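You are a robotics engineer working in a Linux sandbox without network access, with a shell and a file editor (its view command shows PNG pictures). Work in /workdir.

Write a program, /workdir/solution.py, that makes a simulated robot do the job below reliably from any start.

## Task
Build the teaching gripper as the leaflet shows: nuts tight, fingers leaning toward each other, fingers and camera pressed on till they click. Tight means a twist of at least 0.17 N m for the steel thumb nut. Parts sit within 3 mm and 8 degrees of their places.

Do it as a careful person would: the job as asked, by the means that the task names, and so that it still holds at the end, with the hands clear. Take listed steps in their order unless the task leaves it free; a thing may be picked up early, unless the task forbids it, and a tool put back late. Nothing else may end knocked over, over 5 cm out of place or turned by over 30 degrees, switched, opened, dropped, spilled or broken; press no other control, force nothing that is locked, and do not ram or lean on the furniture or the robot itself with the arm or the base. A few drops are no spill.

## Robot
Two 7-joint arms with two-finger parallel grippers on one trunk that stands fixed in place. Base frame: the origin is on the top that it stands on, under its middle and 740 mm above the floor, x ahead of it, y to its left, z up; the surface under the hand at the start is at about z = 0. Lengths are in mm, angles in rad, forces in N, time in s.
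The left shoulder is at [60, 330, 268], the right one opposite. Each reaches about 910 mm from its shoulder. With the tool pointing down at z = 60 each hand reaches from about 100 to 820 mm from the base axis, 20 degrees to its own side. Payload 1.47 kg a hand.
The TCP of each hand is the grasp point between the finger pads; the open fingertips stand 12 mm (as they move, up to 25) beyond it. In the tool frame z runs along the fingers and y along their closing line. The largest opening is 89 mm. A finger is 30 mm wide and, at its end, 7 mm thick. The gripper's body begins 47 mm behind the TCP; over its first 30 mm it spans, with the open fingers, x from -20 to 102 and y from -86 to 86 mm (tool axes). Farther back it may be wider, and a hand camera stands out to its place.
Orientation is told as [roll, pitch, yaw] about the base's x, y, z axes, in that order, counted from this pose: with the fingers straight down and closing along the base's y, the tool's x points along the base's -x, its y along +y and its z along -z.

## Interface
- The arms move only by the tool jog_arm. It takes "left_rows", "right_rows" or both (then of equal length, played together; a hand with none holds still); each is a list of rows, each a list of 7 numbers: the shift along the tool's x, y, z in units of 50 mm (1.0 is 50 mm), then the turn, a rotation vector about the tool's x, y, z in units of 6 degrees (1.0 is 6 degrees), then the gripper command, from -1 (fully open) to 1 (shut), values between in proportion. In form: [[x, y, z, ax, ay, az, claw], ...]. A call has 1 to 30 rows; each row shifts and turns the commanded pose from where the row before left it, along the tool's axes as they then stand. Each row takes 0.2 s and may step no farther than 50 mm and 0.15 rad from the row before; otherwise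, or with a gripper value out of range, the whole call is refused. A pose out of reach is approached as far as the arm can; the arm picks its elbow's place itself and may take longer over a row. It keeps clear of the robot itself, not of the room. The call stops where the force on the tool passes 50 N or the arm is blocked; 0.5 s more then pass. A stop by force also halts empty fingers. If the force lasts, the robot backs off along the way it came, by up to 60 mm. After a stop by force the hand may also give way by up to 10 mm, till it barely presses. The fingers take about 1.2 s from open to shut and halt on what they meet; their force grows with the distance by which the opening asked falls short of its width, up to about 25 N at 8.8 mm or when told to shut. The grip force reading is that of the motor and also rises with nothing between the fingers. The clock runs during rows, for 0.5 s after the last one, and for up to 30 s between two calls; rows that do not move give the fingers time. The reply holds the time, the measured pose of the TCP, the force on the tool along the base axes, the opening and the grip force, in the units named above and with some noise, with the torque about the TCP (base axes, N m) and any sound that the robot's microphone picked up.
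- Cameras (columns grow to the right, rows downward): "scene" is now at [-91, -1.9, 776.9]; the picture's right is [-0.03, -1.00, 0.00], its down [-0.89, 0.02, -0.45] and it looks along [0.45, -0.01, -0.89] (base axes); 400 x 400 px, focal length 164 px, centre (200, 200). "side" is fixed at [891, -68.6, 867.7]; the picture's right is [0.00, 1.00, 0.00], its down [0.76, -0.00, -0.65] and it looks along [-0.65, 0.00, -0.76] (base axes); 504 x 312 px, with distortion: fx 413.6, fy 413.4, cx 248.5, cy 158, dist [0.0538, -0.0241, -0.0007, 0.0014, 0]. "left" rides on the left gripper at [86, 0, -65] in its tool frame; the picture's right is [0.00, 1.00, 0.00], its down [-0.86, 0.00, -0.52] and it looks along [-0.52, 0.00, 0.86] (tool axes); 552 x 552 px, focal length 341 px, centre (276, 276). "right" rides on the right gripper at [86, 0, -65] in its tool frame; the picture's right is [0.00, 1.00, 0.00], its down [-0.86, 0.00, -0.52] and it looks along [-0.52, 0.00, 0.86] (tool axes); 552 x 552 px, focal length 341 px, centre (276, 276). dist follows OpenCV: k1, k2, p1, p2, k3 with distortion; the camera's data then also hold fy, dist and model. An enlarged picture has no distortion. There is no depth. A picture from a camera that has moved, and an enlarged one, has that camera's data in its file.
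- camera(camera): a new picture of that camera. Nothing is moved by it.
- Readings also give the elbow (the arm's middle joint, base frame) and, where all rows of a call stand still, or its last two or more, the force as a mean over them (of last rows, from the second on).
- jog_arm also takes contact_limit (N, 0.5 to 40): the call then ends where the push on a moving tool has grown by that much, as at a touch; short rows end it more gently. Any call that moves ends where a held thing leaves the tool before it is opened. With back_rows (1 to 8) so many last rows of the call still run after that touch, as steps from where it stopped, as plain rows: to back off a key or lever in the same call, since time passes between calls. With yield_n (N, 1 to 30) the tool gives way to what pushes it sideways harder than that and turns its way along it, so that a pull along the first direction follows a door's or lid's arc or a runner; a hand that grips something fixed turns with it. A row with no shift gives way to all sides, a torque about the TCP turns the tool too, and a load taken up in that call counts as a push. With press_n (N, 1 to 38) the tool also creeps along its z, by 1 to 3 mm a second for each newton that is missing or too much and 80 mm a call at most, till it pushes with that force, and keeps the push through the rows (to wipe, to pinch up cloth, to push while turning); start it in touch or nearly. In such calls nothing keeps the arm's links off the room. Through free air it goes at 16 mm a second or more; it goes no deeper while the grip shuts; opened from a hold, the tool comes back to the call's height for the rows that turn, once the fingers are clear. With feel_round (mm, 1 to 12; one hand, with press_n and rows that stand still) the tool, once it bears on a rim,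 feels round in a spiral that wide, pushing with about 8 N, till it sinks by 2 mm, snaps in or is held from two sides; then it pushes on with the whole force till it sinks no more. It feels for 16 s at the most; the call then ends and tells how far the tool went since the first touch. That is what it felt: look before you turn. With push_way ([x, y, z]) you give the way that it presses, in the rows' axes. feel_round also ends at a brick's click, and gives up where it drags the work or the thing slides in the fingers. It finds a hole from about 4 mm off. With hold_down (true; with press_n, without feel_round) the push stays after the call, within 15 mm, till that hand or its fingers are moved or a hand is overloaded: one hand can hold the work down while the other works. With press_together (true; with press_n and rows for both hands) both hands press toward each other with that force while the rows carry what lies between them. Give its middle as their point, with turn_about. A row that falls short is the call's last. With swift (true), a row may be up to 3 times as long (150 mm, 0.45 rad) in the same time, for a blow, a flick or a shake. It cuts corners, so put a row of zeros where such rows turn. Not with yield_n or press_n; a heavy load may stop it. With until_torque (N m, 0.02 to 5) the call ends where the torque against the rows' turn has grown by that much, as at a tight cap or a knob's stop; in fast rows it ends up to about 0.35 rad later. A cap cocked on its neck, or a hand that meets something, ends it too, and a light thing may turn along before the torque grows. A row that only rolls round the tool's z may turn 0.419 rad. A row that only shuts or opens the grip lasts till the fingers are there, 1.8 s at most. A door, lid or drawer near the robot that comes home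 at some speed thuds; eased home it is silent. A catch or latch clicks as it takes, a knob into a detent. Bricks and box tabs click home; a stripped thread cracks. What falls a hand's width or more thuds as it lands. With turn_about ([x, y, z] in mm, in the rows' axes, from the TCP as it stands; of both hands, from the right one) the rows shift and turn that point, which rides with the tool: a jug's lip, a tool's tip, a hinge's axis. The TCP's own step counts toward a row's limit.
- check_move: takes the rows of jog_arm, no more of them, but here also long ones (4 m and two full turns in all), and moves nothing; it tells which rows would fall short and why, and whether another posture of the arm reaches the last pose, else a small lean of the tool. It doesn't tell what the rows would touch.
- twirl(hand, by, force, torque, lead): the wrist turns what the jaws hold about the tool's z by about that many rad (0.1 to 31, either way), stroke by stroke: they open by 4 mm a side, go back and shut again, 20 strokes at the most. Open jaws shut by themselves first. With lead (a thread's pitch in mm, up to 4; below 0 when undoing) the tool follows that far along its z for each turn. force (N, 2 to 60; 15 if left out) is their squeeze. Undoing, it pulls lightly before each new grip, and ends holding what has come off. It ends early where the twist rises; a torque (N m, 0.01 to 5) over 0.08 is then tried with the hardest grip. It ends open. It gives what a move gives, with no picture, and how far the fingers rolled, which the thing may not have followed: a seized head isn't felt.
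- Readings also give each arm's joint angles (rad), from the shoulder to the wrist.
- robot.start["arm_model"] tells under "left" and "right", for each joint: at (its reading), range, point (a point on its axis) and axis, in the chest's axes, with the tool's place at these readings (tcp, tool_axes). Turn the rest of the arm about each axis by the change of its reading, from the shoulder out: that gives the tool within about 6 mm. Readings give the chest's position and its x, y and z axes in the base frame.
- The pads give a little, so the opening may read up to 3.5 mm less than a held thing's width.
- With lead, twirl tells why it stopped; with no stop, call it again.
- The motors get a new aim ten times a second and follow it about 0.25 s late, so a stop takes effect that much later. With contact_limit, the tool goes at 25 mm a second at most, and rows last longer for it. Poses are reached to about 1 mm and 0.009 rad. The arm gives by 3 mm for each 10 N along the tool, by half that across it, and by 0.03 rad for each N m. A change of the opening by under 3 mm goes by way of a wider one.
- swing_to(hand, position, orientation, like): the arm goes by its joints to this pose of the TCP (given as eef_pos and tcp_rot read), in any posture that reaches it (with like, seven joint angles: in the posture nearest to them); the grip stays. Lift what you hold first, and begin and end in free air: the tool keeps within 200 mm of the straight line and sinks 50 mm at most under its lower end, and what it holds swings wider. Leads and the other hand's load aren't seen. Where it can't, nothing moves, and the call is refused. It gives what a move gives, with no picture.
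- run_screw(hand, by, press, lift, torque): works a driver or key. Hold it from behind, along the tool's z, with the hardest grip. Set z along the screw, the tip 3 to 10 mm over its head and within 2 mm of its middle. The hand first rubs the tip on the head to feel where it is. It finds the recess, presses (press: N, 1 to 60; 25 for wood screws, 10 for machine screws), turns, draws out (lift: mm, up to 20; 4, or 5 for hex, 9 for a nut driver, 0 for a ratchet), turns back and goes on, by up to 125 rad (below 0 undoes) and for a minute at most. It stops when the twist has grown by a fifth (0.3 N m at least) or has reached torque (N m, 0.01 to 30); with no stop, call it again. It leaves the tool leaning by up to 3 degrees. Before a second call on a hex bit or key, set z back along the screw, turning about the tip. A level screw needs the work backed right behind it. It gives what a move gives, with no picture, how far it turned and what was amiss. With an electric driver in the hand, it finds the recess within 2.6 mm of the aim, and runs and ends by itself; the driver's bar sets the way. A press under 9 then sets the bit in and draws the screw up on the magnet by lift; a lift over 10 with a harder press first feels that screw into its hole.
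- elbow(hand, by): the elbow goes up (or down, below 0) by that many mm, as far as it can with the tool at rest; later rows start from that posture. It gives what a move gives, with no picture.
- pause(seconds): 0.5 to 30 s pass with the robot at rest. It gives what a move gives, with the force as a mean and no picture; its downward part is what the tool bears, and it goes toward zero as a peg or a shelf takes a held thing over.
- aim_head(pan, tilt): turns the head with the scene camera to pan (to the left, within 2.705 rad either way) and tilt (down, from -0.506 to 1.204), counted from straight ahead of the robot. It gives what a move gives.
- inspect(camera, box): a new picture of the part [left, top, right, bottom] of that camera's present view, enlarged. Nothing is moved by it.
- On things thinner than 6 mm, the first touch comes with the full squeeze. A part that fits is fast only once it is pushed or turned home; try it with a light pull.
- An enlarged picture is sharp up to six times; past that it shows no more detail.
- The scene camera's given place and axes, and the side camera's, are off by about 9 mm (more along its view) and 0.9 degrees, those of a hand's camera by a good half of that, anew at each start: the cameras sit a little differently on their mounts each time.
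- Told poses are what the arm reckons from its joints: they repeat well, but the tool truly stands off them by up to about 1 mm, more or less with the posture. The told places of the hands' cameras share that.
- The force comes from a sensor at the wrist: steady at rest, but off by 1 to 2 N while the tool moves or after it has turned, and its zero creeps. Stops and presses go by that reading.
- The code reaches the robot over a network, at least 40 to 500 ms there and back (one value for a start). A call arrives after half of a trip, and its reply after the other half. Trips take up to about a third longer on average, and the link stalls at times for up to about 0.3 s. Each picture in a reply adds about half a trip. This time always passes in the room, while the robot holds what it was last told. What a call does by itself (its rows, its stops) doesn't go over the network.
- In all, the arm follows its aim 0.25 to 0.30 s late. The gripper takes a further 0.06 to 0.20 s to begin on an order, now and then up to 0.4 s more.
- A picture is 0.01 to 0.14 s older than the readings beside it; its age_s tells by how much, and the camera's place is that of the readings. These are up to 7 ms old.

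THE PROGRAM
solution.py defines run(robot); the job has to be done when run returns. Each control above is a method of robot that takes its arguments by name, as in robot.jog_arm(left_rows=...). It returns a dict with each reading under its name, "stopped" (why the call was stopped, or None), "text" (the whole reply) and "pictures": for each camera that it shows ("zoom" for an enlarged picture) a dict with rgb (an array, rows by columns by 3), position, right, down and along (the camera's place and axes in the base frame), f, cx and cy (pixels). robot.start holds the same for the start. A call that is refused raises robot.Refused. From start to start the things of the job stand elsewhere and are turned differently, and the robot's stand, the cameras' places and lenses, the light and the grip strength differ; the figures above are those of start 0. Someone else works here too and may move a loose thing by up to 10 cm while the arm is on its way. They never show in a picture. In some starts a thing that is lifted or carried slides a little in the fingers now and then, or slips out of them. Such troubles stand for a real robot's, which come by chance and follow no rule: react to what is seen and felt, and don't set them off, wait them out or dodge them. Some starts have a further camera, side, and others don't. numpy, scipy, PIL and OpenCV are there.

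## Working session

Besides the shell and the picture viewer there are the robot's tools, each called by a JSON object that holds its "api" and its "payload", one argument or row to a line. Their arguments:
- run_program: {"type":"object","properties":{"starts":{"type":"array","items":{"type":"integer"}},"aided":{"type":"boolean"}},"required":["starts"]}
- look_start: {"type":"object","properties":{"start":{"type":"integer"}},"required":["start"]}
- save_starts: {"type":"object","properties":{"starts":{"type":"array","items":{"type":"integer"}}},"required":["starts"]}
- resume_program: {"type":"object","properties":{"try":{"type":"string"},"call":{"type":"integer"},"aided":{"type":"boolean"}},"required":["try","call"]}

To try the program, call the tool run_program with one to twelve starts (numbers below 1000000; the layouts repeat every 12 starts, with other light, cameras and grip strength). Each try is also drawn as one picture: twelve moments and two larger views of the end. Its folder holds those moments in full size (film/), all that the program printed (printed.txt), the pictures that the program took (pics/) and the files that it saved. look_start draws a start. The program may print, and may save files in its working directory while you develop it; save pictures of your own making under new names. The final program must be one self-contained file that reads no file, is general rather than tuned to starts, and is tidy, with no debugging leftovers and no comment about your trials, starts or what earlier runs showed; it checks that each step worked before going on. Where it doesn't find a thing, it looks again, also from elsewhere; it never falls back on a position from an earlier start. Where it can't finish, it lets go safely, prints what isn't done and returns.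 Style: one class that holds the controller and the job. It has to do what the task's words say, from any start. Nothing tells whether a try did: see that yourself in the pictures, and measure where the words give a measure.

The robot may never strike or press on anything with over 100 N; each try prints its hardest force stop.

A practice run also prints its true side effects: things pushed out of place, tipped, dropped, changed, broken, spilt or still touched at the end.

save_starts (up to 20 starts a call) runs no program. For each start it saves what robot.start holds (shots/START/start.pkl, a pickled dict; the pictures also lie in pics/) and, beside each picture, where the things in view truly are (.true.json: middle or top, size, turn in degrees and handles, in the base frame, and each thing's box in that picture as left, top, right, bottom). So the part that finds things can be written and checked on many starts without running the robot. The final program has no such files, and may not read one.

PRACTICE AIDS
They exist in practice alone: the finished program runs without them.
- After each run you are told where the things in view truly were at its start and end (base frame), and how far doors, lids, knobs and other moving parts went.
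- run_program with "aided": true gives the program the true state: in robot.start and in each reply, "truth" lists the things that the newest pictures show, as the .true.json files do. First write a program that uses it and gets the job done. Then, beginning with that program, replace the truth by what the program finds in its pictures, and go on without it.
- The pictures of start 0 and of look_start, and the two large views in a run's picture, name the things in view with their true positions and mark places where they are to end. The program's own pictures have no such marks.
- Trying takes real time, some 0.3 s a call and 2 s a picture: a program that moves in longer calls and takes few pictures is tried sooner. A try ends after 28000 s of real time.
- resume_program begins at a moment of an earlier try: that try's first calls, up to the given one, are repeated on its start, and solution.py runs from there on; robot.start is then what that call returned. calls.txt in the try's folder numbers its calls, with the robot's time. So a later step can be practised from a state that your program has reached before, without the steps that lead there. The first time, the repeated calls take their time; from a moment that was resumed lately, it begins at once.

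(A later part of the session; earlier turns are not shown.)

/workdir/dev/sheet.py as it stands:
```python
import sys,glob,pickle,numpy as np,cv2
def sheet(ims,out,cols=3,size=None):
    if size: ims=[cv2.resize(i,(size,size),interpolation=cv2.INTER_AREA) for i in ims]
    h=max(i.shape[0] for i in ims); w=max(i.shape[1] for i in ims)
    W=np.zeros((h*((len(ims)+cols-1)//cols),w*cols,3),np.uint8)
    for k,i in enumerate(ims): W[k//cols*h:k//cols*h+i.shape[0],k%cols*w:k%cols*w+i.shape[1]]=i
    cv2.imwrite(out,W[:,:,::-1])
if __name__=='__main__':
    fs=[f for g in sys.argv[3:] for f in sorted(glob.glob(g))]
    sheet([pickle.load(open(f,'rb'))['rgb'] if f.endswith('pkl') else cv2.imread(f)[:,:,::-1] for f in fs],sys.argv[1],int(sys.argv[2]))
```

View /workdir/pics/a.png

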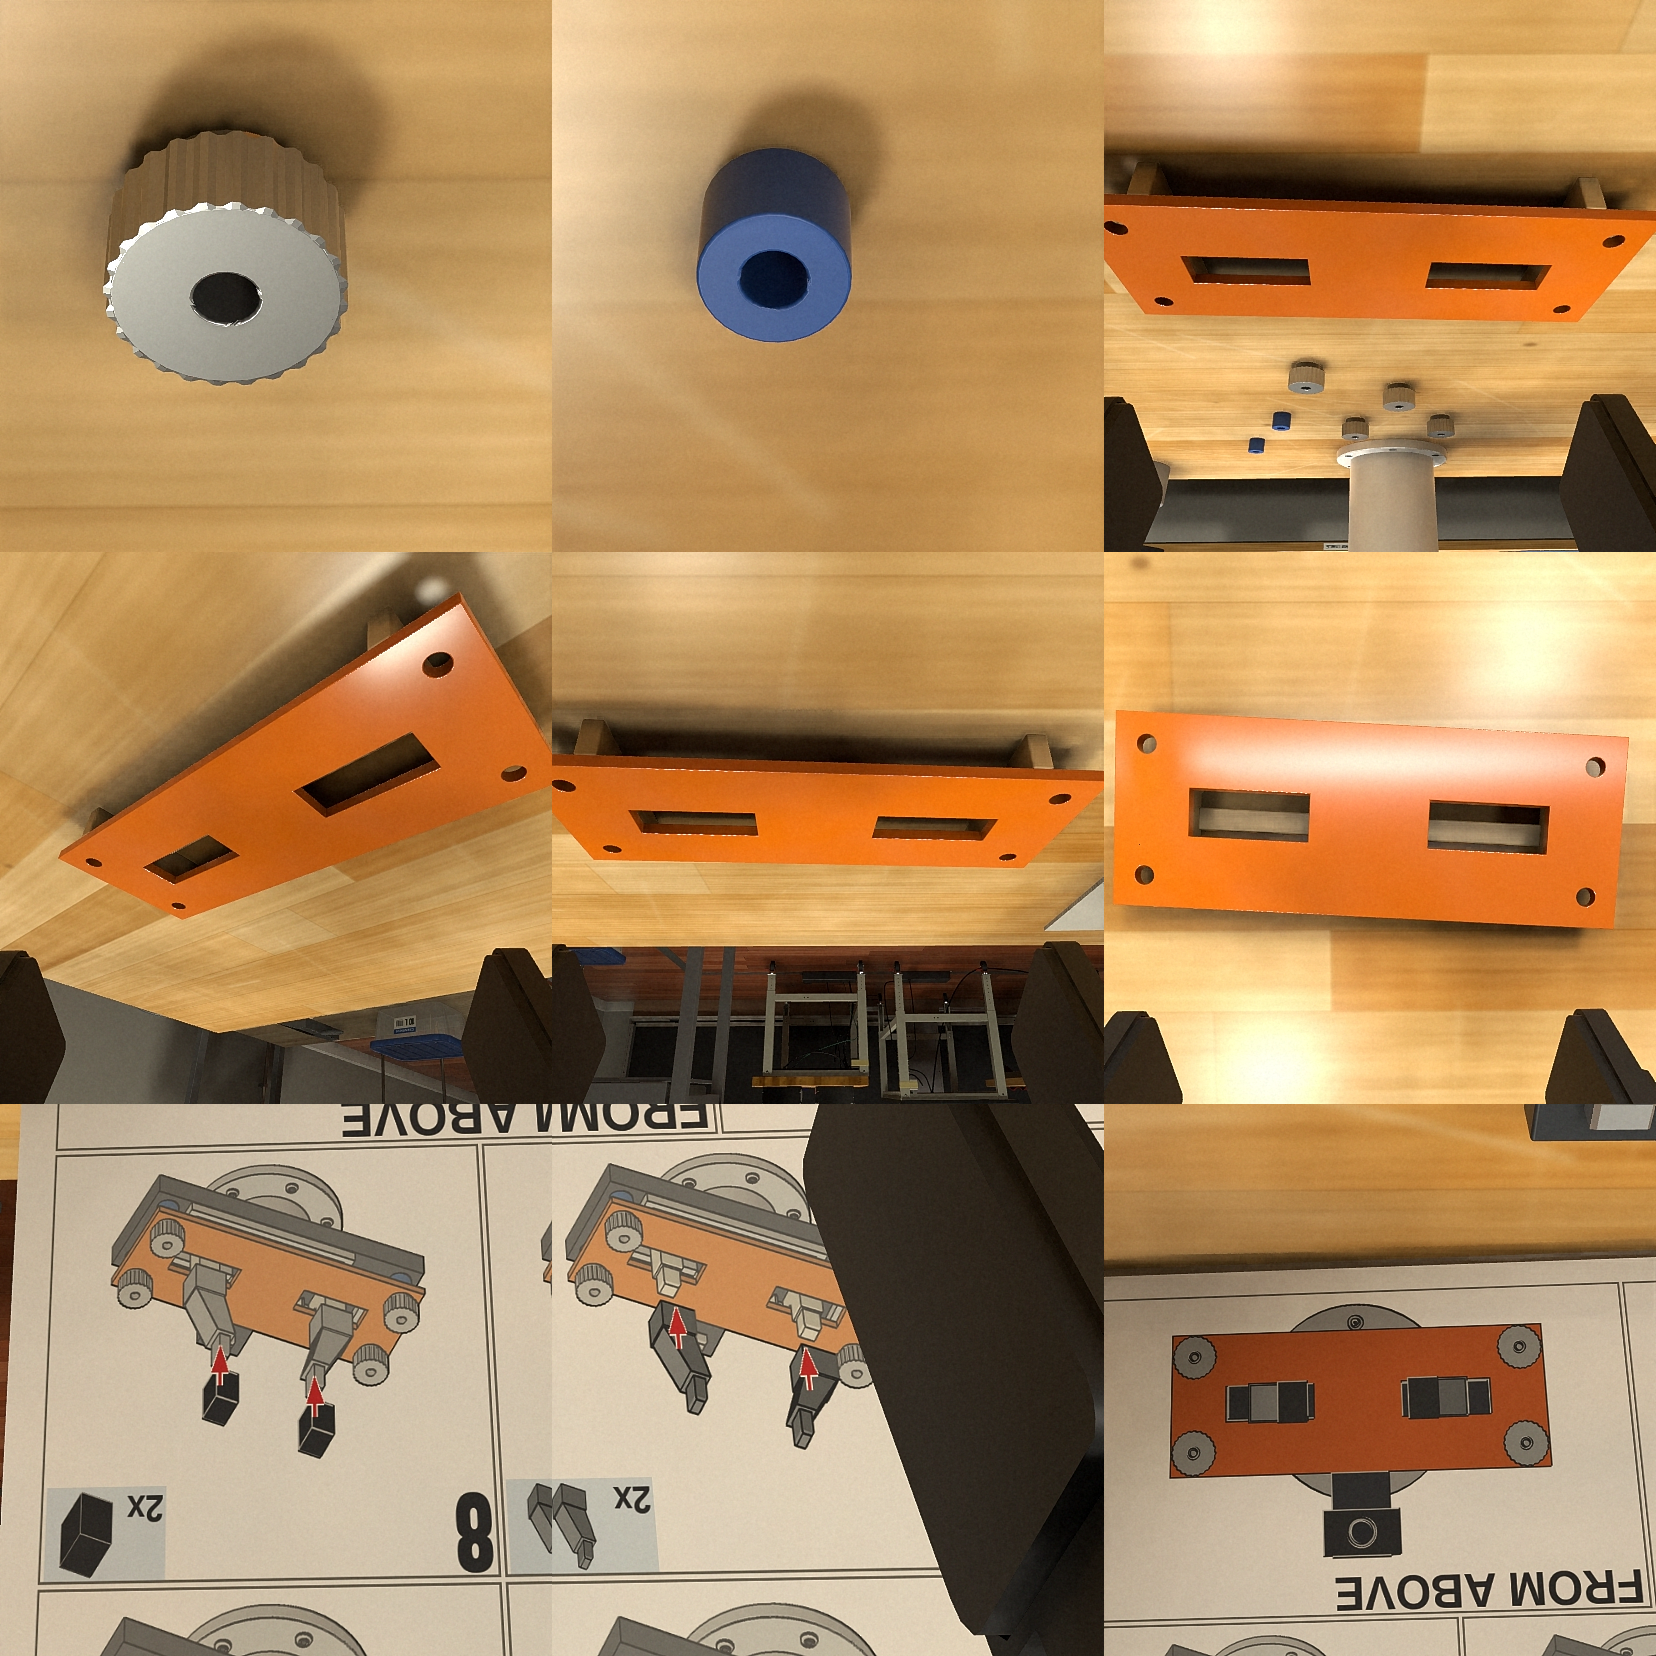

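```bash
cd /workdir && cat > dev/p1_geo.py <<'EOF'
import itertools
from collections import namedtuple

import cv2
import numpy as np
from scipy.optimize import least_squares
from scipy.spatial import ConvexHull
from scipy.spatial.transform import Rotation

DEG = np.pi / 180


# ---------------------------------------------------------------- poses (4 x 4 matrices, mm)

def pose(x=0.0, y=0.0, z=0.0, yaw=0.0, pitch=0.0, roll=0.0):
    T = np.eye(4)
    T[:3, :3] = Rotation.from_euler("xyz", [roll, pitch, yaw]).as_matrix()
    T[:3, 3] = x, y, z
    return T


def inverse(T):
    out = np.eye(4)
    out[:3, :3] = T[:3, :3].T
    out[:3, 3] = -T[:3, :3].T @ T[:3, 3]
    return out


def apply(T, points):
    return np.asarray(points, float) @ T[:3, :3].T + T[:3, 3]


def nudged(T, step):
    """T shifted by step[:3] and turned about its own origin by the rotation vector step[3:]."""
    out = T.copy()
    out[:3, :3] = Rotation.from_rotvec(step[3:]).as_matrix() @ T[:3, :3]
    out[:3, 3] += step[:3]
    return out


def difference(A, B):
    """The step that nudges B onto A."""
    return np.r_[A[:3, 3] - B[:3, 3], Rotation.from_matrix(A[:3, :3] @ B[:3, :3].T).as_rotvec()]


def raised(T, by):
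    return pose(z=by) @ T


def yaw_of(T):
    return np.arctan2(T[1, 0], T[0, 0])


def tilt_of(T):
    return np.arccos(np.clip(T[2, 2], -1, 1))


def wrapped(angle, period=2 * np.pi):
    return (angle + period / 2) % period - period / 2


def unit(v):
    return v / np.maximum(np.linalg.norm(v, axis=-1, keepdims=True), 1e-9)


# ---------------------------------------------------------------- shapes

Solid = namedtuple("Solid", "corners radius")
Shape = namedtuple("Shape", "planes corners points tangents faces radii sharp")


def box(x0, x1, y0, y1, z0, z1, radius=0.0):
    spans = [(min(a, b) + radius, max(a, b) - radius) for a, b in ((x0, x1), (y0, y1), (z0, z1))]
    return Solid(np.array(list(itertools.product(*spans)), float), radius)


def loft(*outlines):
    return Solid(np.vstack(outlines), 0.0)


def rectangle(half_x, half_y, z, x=0.0, y=0.0):
    return np.array([[x + i * half_x, y + j * half_y, z] for i, j in ((1, 1), (-1, 1), (-1, -1), (1, -1))], float)


def circle(radius, z, x=0.0, y=0.0, count=32):
    a = np.arange(count) * 2 * np.pi / count
    return np.c_[x + radius * np.cos(a), y + radius * np.sin(a), np.full(count, float(z))]


def moved(solid, T):
    return Solid(apply(T, solid.corners), solid.radius)


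def make_shape(solids, marks=(), spacing=1.0):
    """A union of convex solids, with sample points along its edges.

    A mark is a closed outline on a face, such as a hole's rim, with that face's z direction.
    """
    planes, edges = [], []
    for number, solid in enumerate(solids):
        hull = ConvexHull(solid.corners)
        planes.append(np.unique(hull.equations.round(5) + 0.0, axis=0) - [0, 0, 0, solid.radius])
        normals = hull.equations[:, :3]
        for face, k in itertools.product(range(len(normals)), range(3)):
            other = hull.neighbors[face, k]
            if face < other and normals[face] @ normals[other] < 0.9999:
                a, b = solid.corners[np.delete(hull.simplices[face], k)]
                edges.append((a, b, normals[face], normals[other], solid.radius, number))
    rows = []
    for outline, side in marks:
        normal = np.array([0.0, 0.0, side])
        edges += [(a, b, normal, normal, 0.0, -1) for a, b in zip(outline, np.roll(outline, 1, axis=0))]
    for a, b, first, second, radius, number in edges:
        count = max(1, round(np.linalg.norm(b - a) / spacing))
        sharp = number < 0 or first @ second < np.cos(25 * DEG)
        rest = np.r_[unit(b - a), first, second, radius, sharp, number]
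        rows += [np.r_[a + (b - a) * (i + 0.5) / count, rest] for i in range(count)]
    rows = np.array(rows)
    skin = rows[:, :3] + rows[:, 12:13] * unit(rows[:, 6:9] + rows[:, 9:12])
    free = np.ones(len(rows), bool)
    for number, sides in enumerate(planes):
        inside = (skin @ sides[:, :3].T + sides[:, 3]).max(1) < 0.05 + 0.4 * rows[:, 12]
        free &= ~inside | (rows[:, 14] == number) | (rows[:, 14] < 0)
    rows = rows[free]
    corners = np.vstack([solid.corners for solid in solids])
    return Shape(planes, corners[ConvexHull(corners).vertices], rows[:, :3], rows[:, 3:6],
                 rows[:, 6:12].reshape(-1, 2, 3), rows[:, 12], rows[:, 13] > 0)


EOF
cat > dev/p3_vis.py <<'EOF'
# ---------------------------------------------------------------- seeing

View = namedtuple("View", "rgb slopes camera f centre")
Fit = namedtuple("Fit", "pose score seen information")

COLOUR_AXES = np.float32([[0.33, 0.34, 0.33], [0.7, 0.0, -0.7], [-0.5, 1.0, -0.5]])


def make_view(picture, camera):
    """A picture with its colour gradients and the pose of the camera that took it."""
    rgb = np.asarray(picture["rgb"], np.uint8)
    smooth = cv2.GaussianBlur(rgb.astype(np.float32), (0, 0), 0.8) @ COLOUR_AXES.T
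    slopes = [cv2.Scharr(smooth, cv2.CV_32F, i, 1 - i) / 32 for i in (1, 0)]
    return View(rgb, slopes, camera, picture["f"], np.array([picture["cx"], picture["cy"]]) - 0.5)


def project(view, points):
    local = apply(inverse(view.camera), points)
    return view.centre + view.f * local[..., :2] / np.maximum(local[..., 2:], 1.0)


def on_level(view, pixels, z):
    """Where the rays through these pixels meet the level plane at height z."""
    flat = (np.asarray(pixels, float) - view.centre) / view.f
    rays = np.concatenate([flat, np.ones(flat.shape[:-1] + (1,))], -1) @ view.camera[:3, :3].T
    return view.camera[:3, 3] + rays * (z - view.camera[2, 3]) / np.minimum(rays[..., 2:], -1e-3)


def sample(image, pixels):
    grid = pixels.reshape(len(pixels), -1, 2).astype(np.float32)
    values = cv2.remap(image, grid, None, cv2.INTER_LINEAR, borderMode=cv2.BORDER_CONSTANT)
    return values.reshape(pixels.shape[:-1] + image.shape[2:])


def hidden(points, eye, bodies, margin):
    """Which points lie behind one of the bodies (shape, pose), grown by the margin."""
    out = np.zeros(len(points), bool)
    for shape, T in bodies:
        back = inverse(T)
        local, source = apply(back, points), apply(back, eye)
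        middle = (shape.corners.min(0) + shape.corners.max(0)) / 2
        reach = np.linalg.norm(shape.corners - middle, axis=1).max() + 3
        near = np.flatnonzero(np.linalg.norm(np.cross(unit(local - source), middle - source), axis=1) < reach)
        for sides in shape.planes if len(near) else ():
            a = local[near] @ sides[:, :3].T + sides[:, 3] - margin
            b = sides[:, :3] @ source + sides[:, 3] - margin
            t = a / np.where(np.abs(a - b) < 1e-9, 1e-9, a - b)
            enter = np.where(a > 0, np.where(b > 0, 2.0, t), 0.0).max(1)
            out[near] |= enter < np.where((a <= 0) & (b > 0), t, 1.0).min(1)
    return out


def visible_edges(shape, T, view, others=()):
    """The edge points of a posed shape that show in a view, in the shape's own frame.

    Also gives their tangents, which of them lie on an outline, and the share that nothing else hides.
    """
    eye = view.camera[:3, 3]
    rays = unit(apply(inverse(T), eye) - shape.points)
    facing = np.einsum("nij,nj->ni", shape.faces, rays) > 0
    rim = facing[:, 0] ^ facing[:, 1]
    keep = rim | (facing.all(1) & shape.sharp)
    outward = unit(shape.faces[keep].sum(1))
    across = unit(np.cross(shape.tangents[keep], rays[keep]))
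    across *= np.sign((across * outward).sum(1, keepdims=True))
    rim, tangents = rim[keep], shape.tangents[keep]
    points = shape.points[keep] + shape.radii[keep, None] * np.where(rim[:, None], across, outward)
    world = apply(T, points)
    own = ~hidden(world, eye, [(shape, T)], -0.1 - 0.45 * shape.radii.max())
    pixels = project(view, world)
    keep = own & (pixels > 3).all(1) & (pixels < np.array(view.rgb.shape[1::-1]) - 4).all(1)
    keep[keep] = ~hidden(world[keep], eye, others, 0.6)
    return points[keep], tangents[keep], rim[keep], keep.sum() / max(1, own.sum())


def edge_lines(view, T, points, tangents):
    """Pixels and unit normals of posed edge points."""
    pixels = project(view, apply(T, points))
    along = unit(project(view, apply(T, points + 0.1 * tangents)) - pixels)
    return pixels, along[:, ::-1] * [1, -1]


def nearest_edges(view, pixels, normals, reach):
    """Offsets along the normals to the likeliest edges in the picture, and how clear those are (0 to 1)."""
    steps = np.linspace(-1, 1, 41) * (2 * reach + 2)
    grid = pixels[:, None] + normals[:, None] * steps[None, :, None]
    gx, gy = (sample(slope, grid) for slope in view.slopes)
    nx, ny = normals[:, 0, None, None], normals[:, 1, None, None]
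    across = np.linalg.norm(gx * nx + gy * ny, axis=2)
    strength = np.maximum(across - np.linalg.norm(gx * ny - gy * nx, axis=2), 0)
    left, middle, right = across[:, :-2], across[:, 1:-1], across[:, 2:]
    merit = np.sqrt(strength[:, 1:-1]) * ((middle > left) & (middle >= right))
    best = (merit * np.exp(-0.5 * (steps[1:-1] / reach) ** 2)).argmax(1)
    at = np.arange(len(pixels)), best
    bend = np.maximum(2 * middle[at] - left[at] - right[at], 1e-6)
    offsets = steps[best + 1] + np.clip((right[at] - left[at]) / bend, -1, 1) * (steps[1] - steps[0]) / 2
    return offsets, merit[at] ** 4 / (merit[at] ** 4 + 2.5 ** 2)


def fit_pose(shape, T, views, spread, reach, others=(), expected=None):
    """Refines a pose so that the shape's edges lie on the pictures' edges.

    spread is how far each of the six pose values may be off the expected pose;
    reach is how far (mm) an edge is sought at first.
    """
    expected = T if expected is None else expected
    prior = np.diag(1 / np.asarray(spread, float) ** 2)
    scales = [v.f / max(apply(inverse(v.camera), T[:3, 3])[2], 60.0) for v in views]
    finest = [max(1.0, 0.2 * scale) for scale in scales]
    rounds = 4 + int(max(0.0, np.log(reach * scales[0] / finest[0]) / np.log(1.35)))
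    for turn in range(rounds):
        if turn % 3 == 0:
            edges = [visible_edges(shape, T, view, others) for view in views]
        slopes, offsets, weights, widths, rims = [], [], [], [], []
        for view, scale, fine, (points, tangents, rim, _) in zip(views, scales, finest, edges):
            if len(points) < 8:
                continue
            width = max(fine, reach * scale / 1.35 ** turn)
            pixels, normals = edge_lines(view, T, points, tangents)
            offset, clear = nearest_edges(view, pixels, normals, width)
            world = apply(T, points)
            local = apply(inverse(view.camera), world)
            slope = np.c_[normals, -(normals * local[:, :2]).sum(1) / local[:, 2]] * view.f / local[:, 2:]
            slope = slope @ view.camera[:3, :3].T
            slopes.append(np.c_[slope, np.cross(world - T[:3, 3], slope)])
            offsets.append(offset)
            weights.append(clear)
            widths.append(np.full(len(points), width))
            rims.append(np.where(rim, 1.0, 0.4))
        if not slopes:
            return Fit(T, 0.0, 0.0, np.zeros((6, 6)))
        J, offset, clear, width, worth = map(np.concatenate, (slopes, offsets, weights, widths, rims))
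        step = np.zeros(6)
        for _ in range(4):
            agree = 1 / (1 + ((offset - J @ step) / width) ** 2) ** 2
            weight = clear * worth * agree / width ** 2 * min(1.0, 150 / len(J))
            information = J.T @ (J * weight[:, None])
            step = np.linalg.solve(information + prior, J.T @ (weight * offset) - prior @ difference(T, expected))
        T = nudged(T, step)
    close = np.exp(-0.5 * ((offset - J @ step) / (1.2 * width)) ** 2)
    return Fit(T, (clear * worth * close).sum() / worth.sum(), np.mean([e[3] for e in edges]), information)


EOF
cat > dev/lib.py <<'EOF'
import glob,pickle,sys,os
for _f in sorted(glob.glob('/workdir/dev/p[0-9]_*.py')): exec(compile(open(_f).read(),_f,'exec'))
sys.path.insert(0,'/workdir/dev')
from sheet import sheet
np.set_printoptions(precision=3,suppress=True,linewidth=200)
NOM=np.eye(4); NOM[:3,:3]=np.array([[0,1,0],[-.8557,0,-.5175],[-.5175,0,.8557]]).T; NOM[:3,:3]=Rotation.from_matrix(NOM[:3,:3]).as_matrix(); NOM[:3,3]=86,0,-65
def load(g): return [pickle.load(open(f,'rb')) for f in sorted(glob.glob('/workdir/runs/'+g))]
def toolT(d,key='tool'):
    T=np.eye(4); T[:3,3],T[:3,:3]=d[key]; return T
def camT(d):
    T=np.eye(4); T[:3,3]=d['position']; T[:3,:3]=Rotation.from_matrix(np.c_[d['right'],d['down'],d['along']]).as_matrix(); return T
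def draw(view,items,others=(),k=1):
    im=cv2.resize(view.rgb,None,fx=k,fy=k,interpolation=cv2.INTER_CUBIC)
    for sh,T in items:
        p,t,rim,_=visible_edges(sh,T,view,others)
        for (u,v),r in zip((project(view,apply(T,p))+.5)*k-.5,rim):
            cv2.circle(im,(int(round(u)),int(round(v))),1 if k>1 or view.f>700 else 0,(0,255,0) if r else (255,0,255),-1)
    return im
def tri(views,pix):
    A=np.zeros((3,3)); b=np.zeros(3)
    for v,p in zip(views,pix):
        d=unit(v.camera[:3,:3]@np.r_[(np.array(p)-v.centre)/v.f,1]); M=np.eye(3)-np.outer(d,d); A+=M; b+=M@v.camera[:3,3]
    X=np.linalg.solve(A,b); return X
def show(T): return np.r_[T[:3,3],Rotation.from_matrix(T[:3,:3]).as_euler('xyz')/DEG].round(2)
EOF
cat > /tmp/a.py <<'EOF'
exec(open('/workdir/dev/lib.py').read())
D=load('005*/shot_00?_base.pkl')
# manual points: view -> pixel
P={'pin':{0:(284,266),1:(284,266),2:(293,269),3:(297,272),4:(297,280),5:(293,286),6:(283,285),7:(284,290),8:(275,285)},
'studNR':{0:(48,198),1:(33,248),2:(151,41),3:(400,85),4:(370,26),5:(434,65),6:(526,252),7:(506,360)},
'studFR':{0:(61,333),1:(77,337),2:(60,167),3:(206,85),4:(225,28),6:(526,252)},
'railA':{0:(341,244),1:(343,241),3:(315,301),4:(317,335),6:(229,304)},
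'tab':{0:(285,424),3:(132,268),4:(134,281),6:(282,114),7:(282,112)},
'plateNR':{0:(47,178),1:(9,168),4:(389,25)},
'tabc':{0:(253,443),3:(97,230),4:(110,246),6:(327,67)},
}
P['studNR']={0:(48,198),1:(33,248),3:(400,85),4:(370,26),6:(490,355),7:(506,360)}
def views(x): return [make_view(d,toolT(d)@nudged(NOM,x))._replace(slopes=None) if 0 else View(None,None,toolT(d)@nudged(NOM,x),d['f'],np.array([d['cx'],d['cy']])-.5) for d in D]
def res(x,pr=False):
    V=views(x); out=[]
    for n,o in P.items():
        X=tri([V[i] for i in o],o.values()); r=[project(V[i],X)-p for i,p in o.items()]
        if pr: print(n,X,np.abs(r).max())
        out+=r
    return np.ravel(out)
s=least_squares(res,np.zeros(6),loss='soft_l1',x_scale=[1,1,1,.01,.01,.01]); print(s.x); res(s.x,True)
V=views(s.x)
np.save('/tmp/x0.npy',s.x)
X=tri([V[i] for i in P['pin']],P['pin'].values())
zr=tri([V[i] for i in P['railA']],P['railA'].values())[2]
for p in [(102,175),(403,171),(403,182),(102,186),(391,213),(403,213),(341,233),(341,244),(463,231),(452,244),(458,352),(172,354),(171,316),(183,316),(229,287),(229,298),(109,299),(120,287)]:
    print(p,on_level(V[0],p,zr)-X)
EOF
python3 /tmp/a.py
```

```text
[ 16.834   1.043 -37.547   0.009  -0.004   0.018]
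pin [328.682   0.147  56.946] 2.4052880788498214
studNR [ 297.043 -105.103   76.588] 1.212194774648168
studFR [ 358.478 -105.684   76.063] 2.160451293036317
railA [317.72   27.925  53.386] 5.857271122617703
tab [410.443  -0.283  52.137] 1.1969274363779618
plateNR [ 283.081 -118.407   41.632] 0.9485263135850346
tabc [424.074 -18.029  43.452] 0.8801990739446524
(102, 175) [-44.9   -87.235  -3.559]
(403, 171) [-43.831  57.879  -3.559]
(403, 182) [-38.802  58.015  -3.559]
(102, 186) [-39.829 -87.646  -3.559]
(391, 213) [-24.534  52.584  -3.559]
(403, 213) [-24.423  58.405  -3.559]
(341, 233) [-15.544  28.34   -3.559]
(341, 244) [-10.29   28.366  -3.559]
(463, 231) [-15.389  87.866  -3.559]
(452, 244) [-9.296 82.789 -3.559]
(458, 352) [44.441 88.223 -3.559]
(172, 354) [ 43.215 -58.149  -3.559]
(171, 316) [ 23.706 -57.572  -3.559]
(183, 316) [ 23.806 -51.469  -3.559]
(229, 287) [  9.678 -27.596  -3.559]
(229, 298) [ 15.147 -27.789  -3.559]
(109, 299) [ 14.623 -88.498  -3.559]
(120, 287) [  8.735 -82.473  -3.559]
```

```bash
cd /workdir && cat > dev/pfit.py <<'EOF'
exec(open('/workdir/dev/lib.py').read())
from scipy.spatial import cKDTree
def pfit(make,par,fixed,views,Ts,spread,reaches,others=None,common=None):
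    """fit geometry parameters; each view has its own object pose, tied to a common pose by spread"""
    names=[k for k in par if k not in fixed]; n=len(names); m=len(views)
    T0=Ts[0].copy() if common is None else common
    for reach in reaches:
        sh=make(par); alt=[make({**par,k:par[k]+.05}) for k in names]
        H=np.zeros((n+6*m+6,)*2); g=np.zeros(len(H)); rms=[]
        for i,(v,T) in enumerate(zip(views,Ts)):
            p,t,rim,_=visible_edges(sh,T,v,others[i] if others else ())
            px,nn=edge_lines(v,T,p,t); sc=v.f/np.linalg.norm(v.camera[:3,3]-T[:3,3]); w=max(1,reach*sc)
            off,cl=nearest_edges(v,px,nn,w)
            J=np.zeros((len(p),len(H)))
            for j,a in enumerate(alt):
                p2,t2,_,_=visible_edges(a._replace(planes=[]),T,v)
                key=lambda p,t: np.c_[p,5*np.einsum('ni,nj->nij',t,t).reshape(-1,9)]
                d,k=cKDTree(key(p2,t2)).query(key(p,t))
                dp=p2[k]-p; dp-=t*(dp*t).sum(1,keepdims=True); dp[np.linalg.norm(dp,axis=1)>.15]=0
                J[:,j]=((project(v,apply(T,p+dp))-px)*nn).sum(1)/.05
            for j in range(6):
                e=np.zeros(6); e[j]=1e-4
                J[:,n+6*i+j]=((project(v,apply(nudged(T,e),p))-px)*nn).sum(1)/1e-4
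            wt=cl*np.where(rim,1,.4)/(1+(off/w)**2)**2/w**2
            H+=J.T@(J*wt[:,None]); g+=J.T@(wt*off); rms.append(np.median(abs(off))/sc)
            A=np.zeros((6,len(H))); A[:,n+6*i:n+6*i+6]=np.diag(1/np.array(spread)); A[:,-6:]=-A[:,n+6*i:n+6*i+6]
            H+=A.T@A*10; g-=A.T@(difference(T,T0)/spread)*10
        H[:n,:n]+=np.eye(n)*.3
        fx=np.array([1e-6,1e-6,par.get('_zfix',1e-6),1e12,1e12,1e-6]); H[-6:,-6:]+=np.diag(fx)
        s=np.linalg.solve(H,g)
        for k,d in zip(names,s): par[k]+=d
        Ts=[nudged(T,s[n+6*i:n+6*i+6]) for i,T in enumerate(Ts)]; T0=nudged(T0,s[-6:])
    print(np.round(rms,3)); print({k:round(float(v),2) for k,v in par.items()}); print('common',show(T0))
    for T in Ts: d=difference(T,T0); print('  ',d[:3],d[3:]/DEG)
    return par,Ts,T0
EOF
cat > dev/fit_base.py <<'EOF'
exec(open('/workdir/dev/pfit.py').read())
D=load('005*/shot_00?_base.pkl')
def make(q):
    g=type('g',(),q)
    S=[box(-g.W,g.W,-g.L,g.L,-g.th,0,1.5),box(g.W-3,g.tabx,-g.tabw,g.tabw,g.tabz0,g.tabz,.8),
       loft(rectangle(g.tx,g.ty,g.tabz,g.tc),rectangle(g.tx,g.ty,g.tz-1.5,g.tc),rectangle(g.tx2,g.ty2,g.tz,g.tc)),
       loft(circle(g.pr,0),circle(g.pr,g.ph-g.pc),circle(g.pr2,g.ph))]
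    for a in (0,np.pi):
        half=[box(-g.x0,-g.x1,-g.y0,g.y1,0,g.h,.5),box(-g.x1,-g.x2,g.y2,g.y1,0,g.h,.5),box(-g.x3,-g.x4,g.y3,g.y4,0,g.h,.5),box(-g.x3,g.x1,g.y4,g.y0,0,g.h,.5)]
        for s in (1,-1): half.append(loft(circle(g.sr,0,g.sx,s*g.sy),circle(g.sr,g.sh-g.sc,g.sx,s*g.sy),circle(g.sr2,g.sh,g.sx,s*g.sy)))
        S+=[moved(h,pose(yaw=a)) for h in half]
    return make_shape(S,spacing=1.5)
par=dict(W=40,L=106,th=14,tabx=85,tabw=16,tabz=-6,tabz0=-14,tx=5,ty=7,tc=73,tz=5,tx2=4,ty2=6,pr=4,ph=10,pc=1,pr2=3,x0=40,x1=35,y0=78.5,y1=52,x2=21.5,y2=47,x3=13.6,x4=8.6,y3=25,y4=73.5,h=7,sr=3,sx=27.5,sy=94,sh=30,sc=1.5,sr2=2)
if __name__=='__main__':
  x=np.load('/tmp/x0.npy'); ray=NOM[:3,:3]@[0,-np.sin(10*DEG),np.cos(10*DEG)]; x[:3]-=ray*(x[:3]@ray); x[:3]-=ray*0; print(x)
  V=[make_view(d,toolT(d)@nudged(NOM,x)) for d in D]
  sh=make(par); Ts=[]
  for v in V:
    f=fit_pose(sh,pose(328.7,0,47),[v],[5,5,5,.01,.01,.02],3); print(show(f.pose),f.score); Ts.append(f.pose)
  par,Ts,T0=pfit(make,par,['L'],V,Ts,[10,10,10,.05,.05,.05],[2,2,1.5,1,1,.7,.5,.3,.3,.3])
  sheet([draw(v,[(make(par),T)],k=1.5) for v,T in [(V[i],Ts[i]) for i in (1,3,6,8)]],'/workdir/pics/a.png',2)
  pickle.dump((par,[inverse(v.camera)@T for v,T in zip(V,Ts)]),open('/tmp/base.pkl','wb'))
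EOF
time python3 dev/fit_base.py
```

```text
[ 1.998  1.043  0.774  0.009 -0.004  0.018]
[328.96   0.11  36.73  -0.07  -0.14  -0.43] 0.6289911443575161
[335.87   0.04  39.51   0.22   0.21  -0.32] 0.6610976103800267
[331.44   1.98  37.14   0.26   0.    -0.48] 0.643558500058116
[329.5    8.56  37.6    0.49  -0.42  -0.44] 0.6494849741728098
[329.29   0.22  36.44   0.38  -0.3   -0.39] 0.644881618528215
[327.45   2.24  37.36   0.14  -0.4   -0.27] 0.6761571644285567
[324.51   0.37  38.23   0.    -0.36  -0.32] 0.7041620955344735
[329.2    0.54  36.94   0.11  -0.3   -0.28] 0.6389738079665468
[327.51  -1.47  37.41   0.09  -0.22  -0.49] 0.6347768013464022
[328.98  -7.72  37.18  -0.13  -0.01  -0.63] 0.6472462712370461
[0.112 0.139 0.104 0.147 0.115 0.107 0.119 0.103 0.1   0.142]
{'W': 39.9, 'L': 106.0, 'th': 14.74, 'tabx': 85.04, 'tabw': 16.02, 'tabz': -0.03, 'tabz0': -11.74, 'tx': 3.74, 'ty': 5.65, 'tc': 72.18, 'tz': 8.08, 'tx2': 3.16, 'ty2': 5.15, 'pr': 2.88, 'ph': 12.58, 'pc': 1.72, 'pr2': 3.08, 'x0': 39.28, 'x1': 34.71, 'y0': 78.88, 'y1': 51.83, 'x2': 21.31, 'y2': 45.79, 'x3': 14.35, 'x4': 8.68, 'y3': 24.42, 'y4': 73.79, 'h': 6.94, 'sr': 2.95, 'sx': 27.03, 'sy': 93.12, 'sh': 30.35, 'sc': 1.59, 'sr2': 1.98}
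common [329.31   0.48  37.95  -0.07  -0.14  -0.52]
   [-0.26  -0.284 -1.271] [-0.087 -0.07   0.036]
   [ 6.455 -0.404  1.719] [ 0.155 -0.187 -0.071]
   [ 1.979  1.696 -0.425] [ 0.028 -0.194 -0.075]
   [0.185 5.539 1.596] [0.356 0.149 0.007]
   [ 0.127 -0.067 -1.318] [ 0.359 -0.3    0.065]
   [-1.872  1.752 -0.669] [0.289 0.151 0.113]
   [-4.735 -0.258  0.516] [0.242 0.443 0.023]
   [ 0.065 -0.164 -1.004] [0.503 0.094 0.1  ]
   [-1.71 -2.05 -0.28] [ 0.321  0.44  -0.047]
   [-0.233 -5.761  1.136] [ 0.111  0.108 -0.152]
real	0m48.930s
user	1m29.568s
sys	0m0.337s
```

View /workdir/pics/a.png

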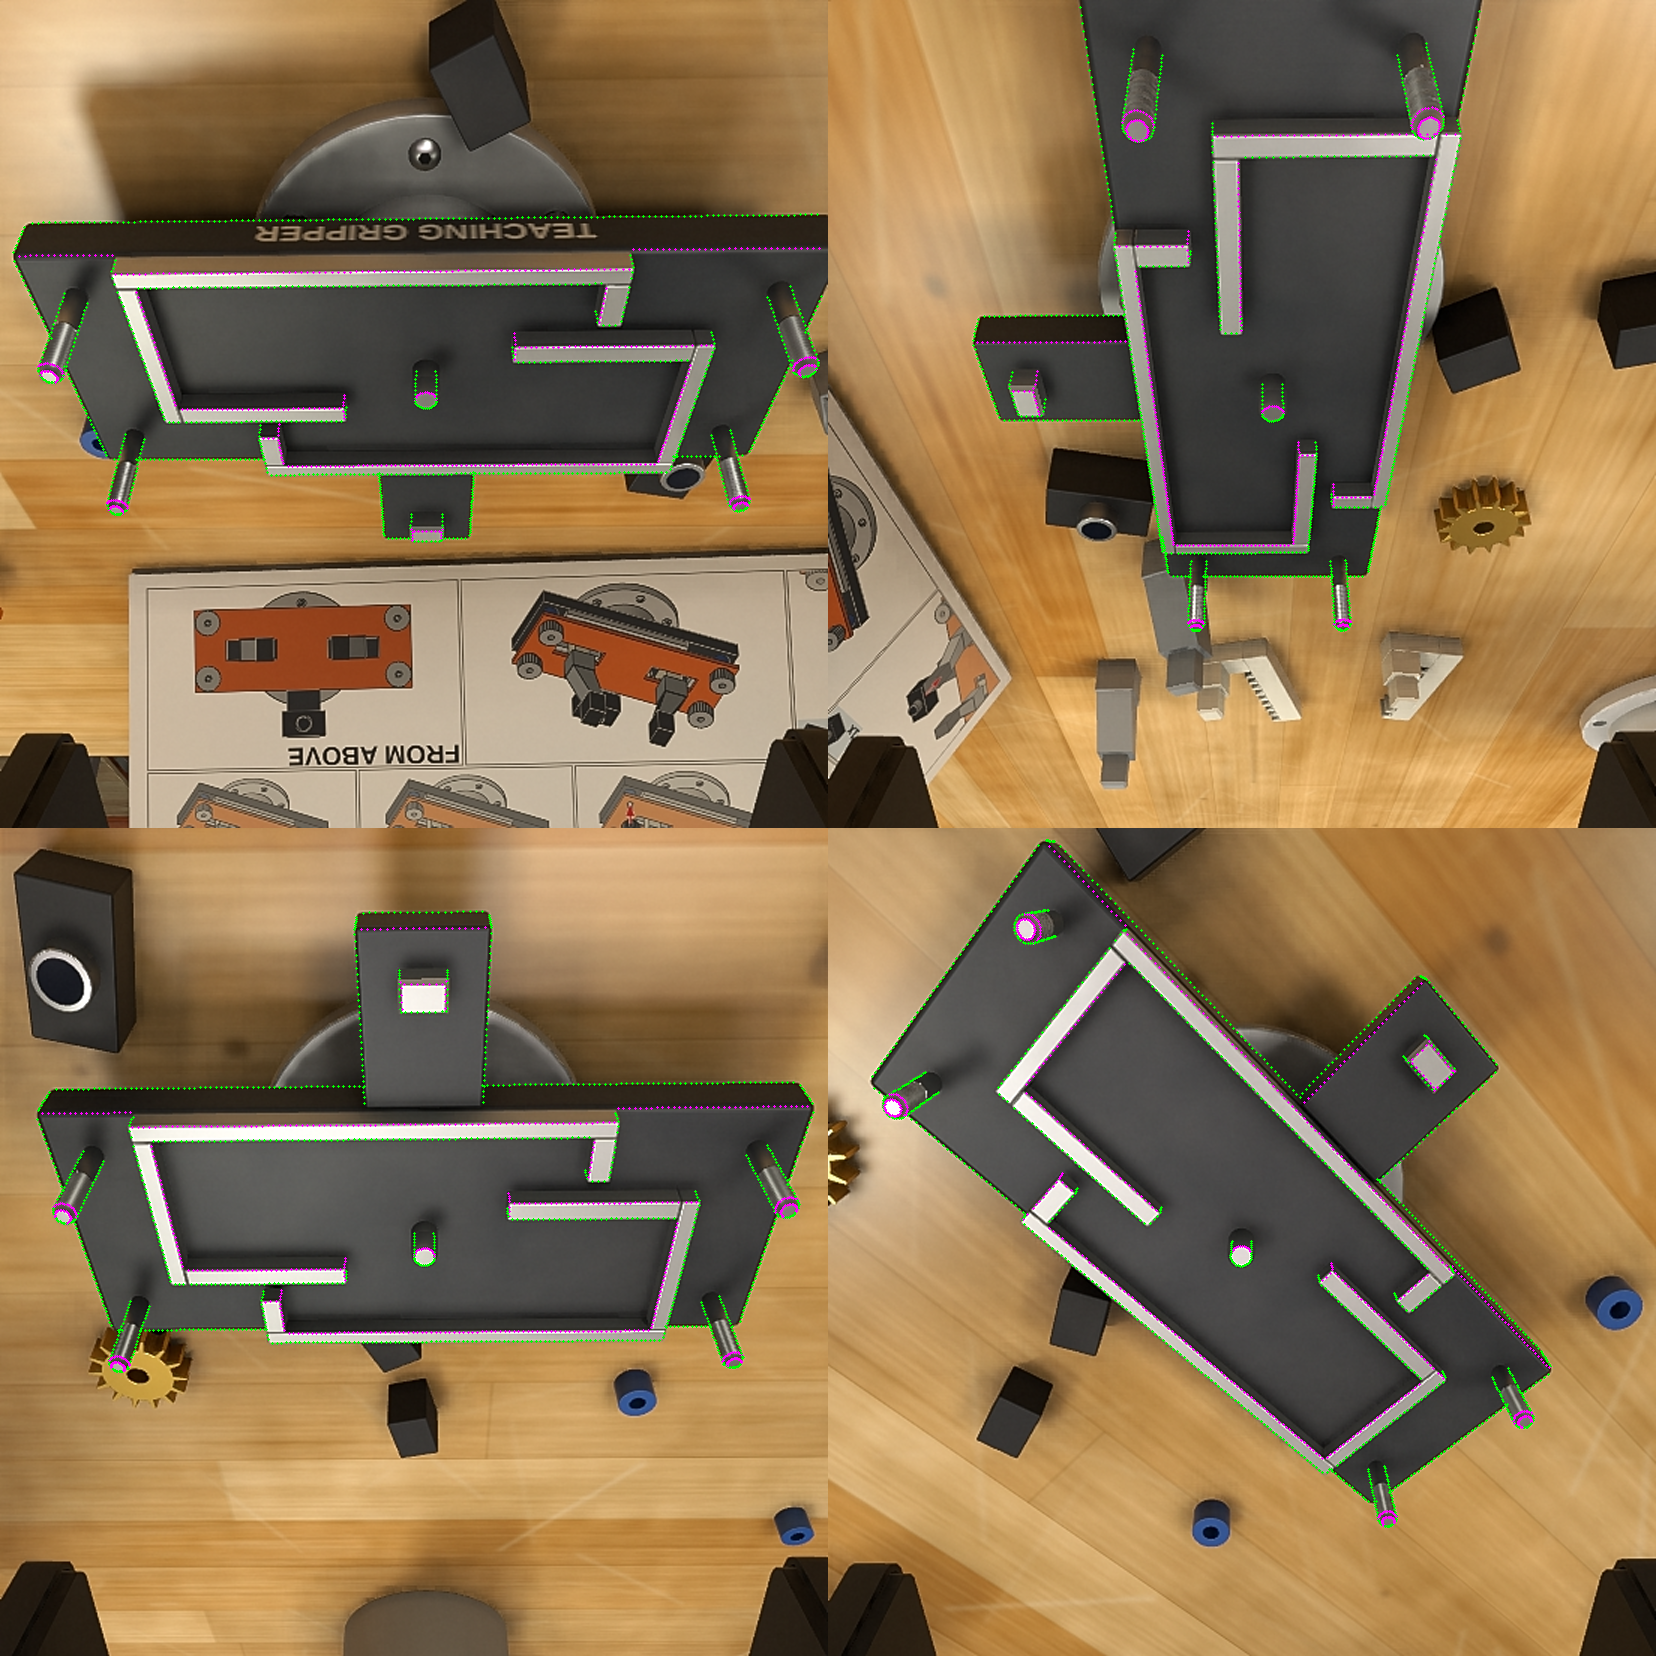

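```bash
cd /workdir && cat > /tmp/a.py <<'EOF'
import os; os.environ['OMP_NUM_THREADS']='1'; os.environ['OPENBLAS_NUM_THREADS']='1'
__name__='x'
exec(open('/workdir/dev/fit_base.py').read())
par,M=pickle.load(open('/tmp/base.pkl','rb'))
sh=make(par)
def handeye(D,M,get,pr=True):
    def res(x):
        X=nudged(NOM,x[:6]); B=pose(*x[6:10])
        return np.array([difference(get(d)@X@m,B)*[1,1,1,100,100,150] for d,m in zip(D,M)]).ravel()
    s=least_squares(res,np.r_[np.zeros(6),329,0,38,0]); 
    print(s.x[:3],s.x[3:6]/DEG,s.x[6:9],s.x[9]/DEG,'rms',np.sqrt((s.fun.reshape(-1,6)**2).mean(0)))
    if pr: print(s.fun.reshape(-1,6))
    return s.x
for hand,D in (('left',D),('right',load('006*/shot_00?_base.pkl'))):
  if hand=='right':
    M=[]
    for d in D:
        v=make_view(d,toolT(d)@NOM); f=fit_pose(sh,pose(329,0,46),[v],[5,5,5,.01,.01,.02],7); f=fit_pose(sh,f.pose,[v],[5,5,5,.1,.1,.1],2); print(f.score); M.append(inverse(v.camera)@f.pose)
  for fs in (.97,1,1.03):
    M2=[];sc=[]
    for d,m in zip(D,M):
        v=make_view(d,np.eye(4)); v=v._replace(f=v.f*fs); m=m.copy(); m[2,3]*=fs
        f=fit_pose(sh,m,[v],[10,10,10,.1,.1,.1],1); M2.append(f.pose); sc.append(f.score)
    print('f',fs,np.mean(sc))
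    x=handeye(D,M2,toolT,fs==1)
    if fs==1:
        np.save(f'/workdir/dev/he0_{hand}.npy',x)
        handeye(D,M2,lambda d:camT(d)@inverse(NOM),True); handeye(D,M2,lambda d:toolT(d,'cmd'),False)
EOF
time python3 /tmp/a.py
```

```text
f 0.97 0.8207765450047111
[ 0.172 -0.649 -2.609] [ 0.377 -0.035  0.404] [329.453   0.276  46.45 ] 0.12933315017566624 rms [0.168 0.234 0.321 0.327 0.374 0.157]
f 1 0.8569106189254511
[ 3.988 -0.579 -7.697] [ 0.312 -0.079  0.566] [329.435   0.268  45.614] -0.06880671479636026 rms [0.236 0.191 0.227 0.241 0.174 0.175]
[[-0.186 -0.013 -0.29   0.367 -0.065 -0.149]
 [ 0.392 -0.185  0.364  0.161 -0.267 -0.036]
 [-0.115 -0.014  0.139 -0.    -0.095 -0.169]
 [ 0.048 -0.253  0.216  0.209  0.032  0.177]
 [-0.106  0.367 -0.316  0.185 -0.123 -0.081]
 [-0.128 -0.03  -0.127 -0.089  0.086  0.315]
 [-0.125 -0.125  0.072  0.139  0.239  0.192]
 [ 0.428 -0.062 -0.068  0.191 -0.362  0.095]
 [ 0.125 -0.016  0.234  0.373  0.052 -0.098]
 [-0.33   0.33  -0.223  0.372 -0.059 -0.244]]
[ 3.582 -0.769 -7.865] [ 0.28  -0.095  0.459] [329.223   1.874  45.933] 0.02846957327163075 rms [0.19  0.198 0.298 0.425 0.224 0.124]
[[-0.089  0.232  0.119  0.669 -0.224 -0.077]
 [ 0.28   0.032  0.325  0.371 -0.296  0.134]
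 [ 0.029  0.056  0.245  0.273 -0.25  -0.181]
 [-0.031 -0.476  0.527  0.32  -0.178  0.14 ]
 [-0.016  0.142 -0.396  0.366 -0.14  -0.102]
 [ 0.089  0.051  0.113  0.169 -0.058  0.159]
 [-0.195 -0.241 -0.229  0.342  0.005  0.012]
 [ 0.334  0.111 -0.143  0.307 -0.436  0.133]
 [-0.067 -0.025 -0.161  0.568 -0.178 -0.133]
 [-0.334  0.118 -0.4    0.587 -0.159 -0.084]]
[ 3.978 -1.094 -7.994] [ 0.277 -0.086  0.323] [329.544   0.043  45.547] 0.2920717788891058 rms [0.299 0.438 0.389 0.261 0.231 0.214]
f 1.03 0.824735534986275
[  7.556  -0.531 -12.928] [ 0.257 -0.064  0.686] [329.407   0.259  44.782] -0.21296779065442367 rms [0.347 0.359 0.469 0.36  0.477 0.309]
0.8769528621540498
0.8414541332978649
0.8821628835908866
0.8797957217376551
0.8656832152440739
0.8471671401817684
f 0.97 0.8171071796480094
[-7.034  4.978  8.529] [-0.289 -0.37   0.275] [330.008   0.097  45.803] -0.2074279303714071 rms [0.24  0.309 0.354 0.327 0.564 0.145]
f 1 0.8654453671767262
[-3.896  4.823  3.582] [-0.332 -0.286  0.285] [330.002   0.171  44.964] -0.24186362517884488 rms [0.119 0.119 0.091 0.108 0.153 0.15 ]
[[-0.136  0.001 -0.033 -0.121 -0.175  0.162]
 [-0.033  0.021  0.162  0.067  0.    -0.188]
 [-0.02   0.17  -0.018  0.214 -0.129 -0.106]
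 [ 0.023 -0.045 -0.145 -0.04  -0.305  0.184]
 [-0.077 -0.219  0.035 -0.059  0.02   0.09 ]
 [ 0.243  0.073 -0.     0.008  0.006 -0.142]]
[-4.19   4.962  3.384] [-0.281 -0.307  0.347] [330.203  -0.115  44.121] -0.2790481944711473 rms [0.046 0.108 0.27  0.207 0.208 0.121]
[[-0.057  0.198  0.013 -0.072 -0.314  0.142]
 [-0.027 -0.103  0.134  0.197 -0.138 -0.166]
 [-0.027 -0.058 -0.199  0.335 -0.241 -0.063]
 [-0.002  0.048 -0.309  0.168 -0.268  0.171]
 [ 0.082  0.032 -0.15   0.222 -0.04  -0.085]
 [ 0.031 -0.117  0.511  0.151 -0.097  0.001]]
[-3.952  4.313  3.741] [-0.379 -0.246  0.034] [329.567  -0.075  45.12 ] 0.02478816772730189 rms [0.418 0.518 0.254 0.249 0.271 0.203]
f 1.03 0.8229209820071189
[-0.739  4.663 -1.411] [-0.364 -0.208  0.282] [329.983   0.254  44.167] -0.24283286138650065 rms [0.29  0.355 0.373 0.219 0.568 0.133]
real	0m5.551s
user	0m5.385s
sys	0m0.156s
```

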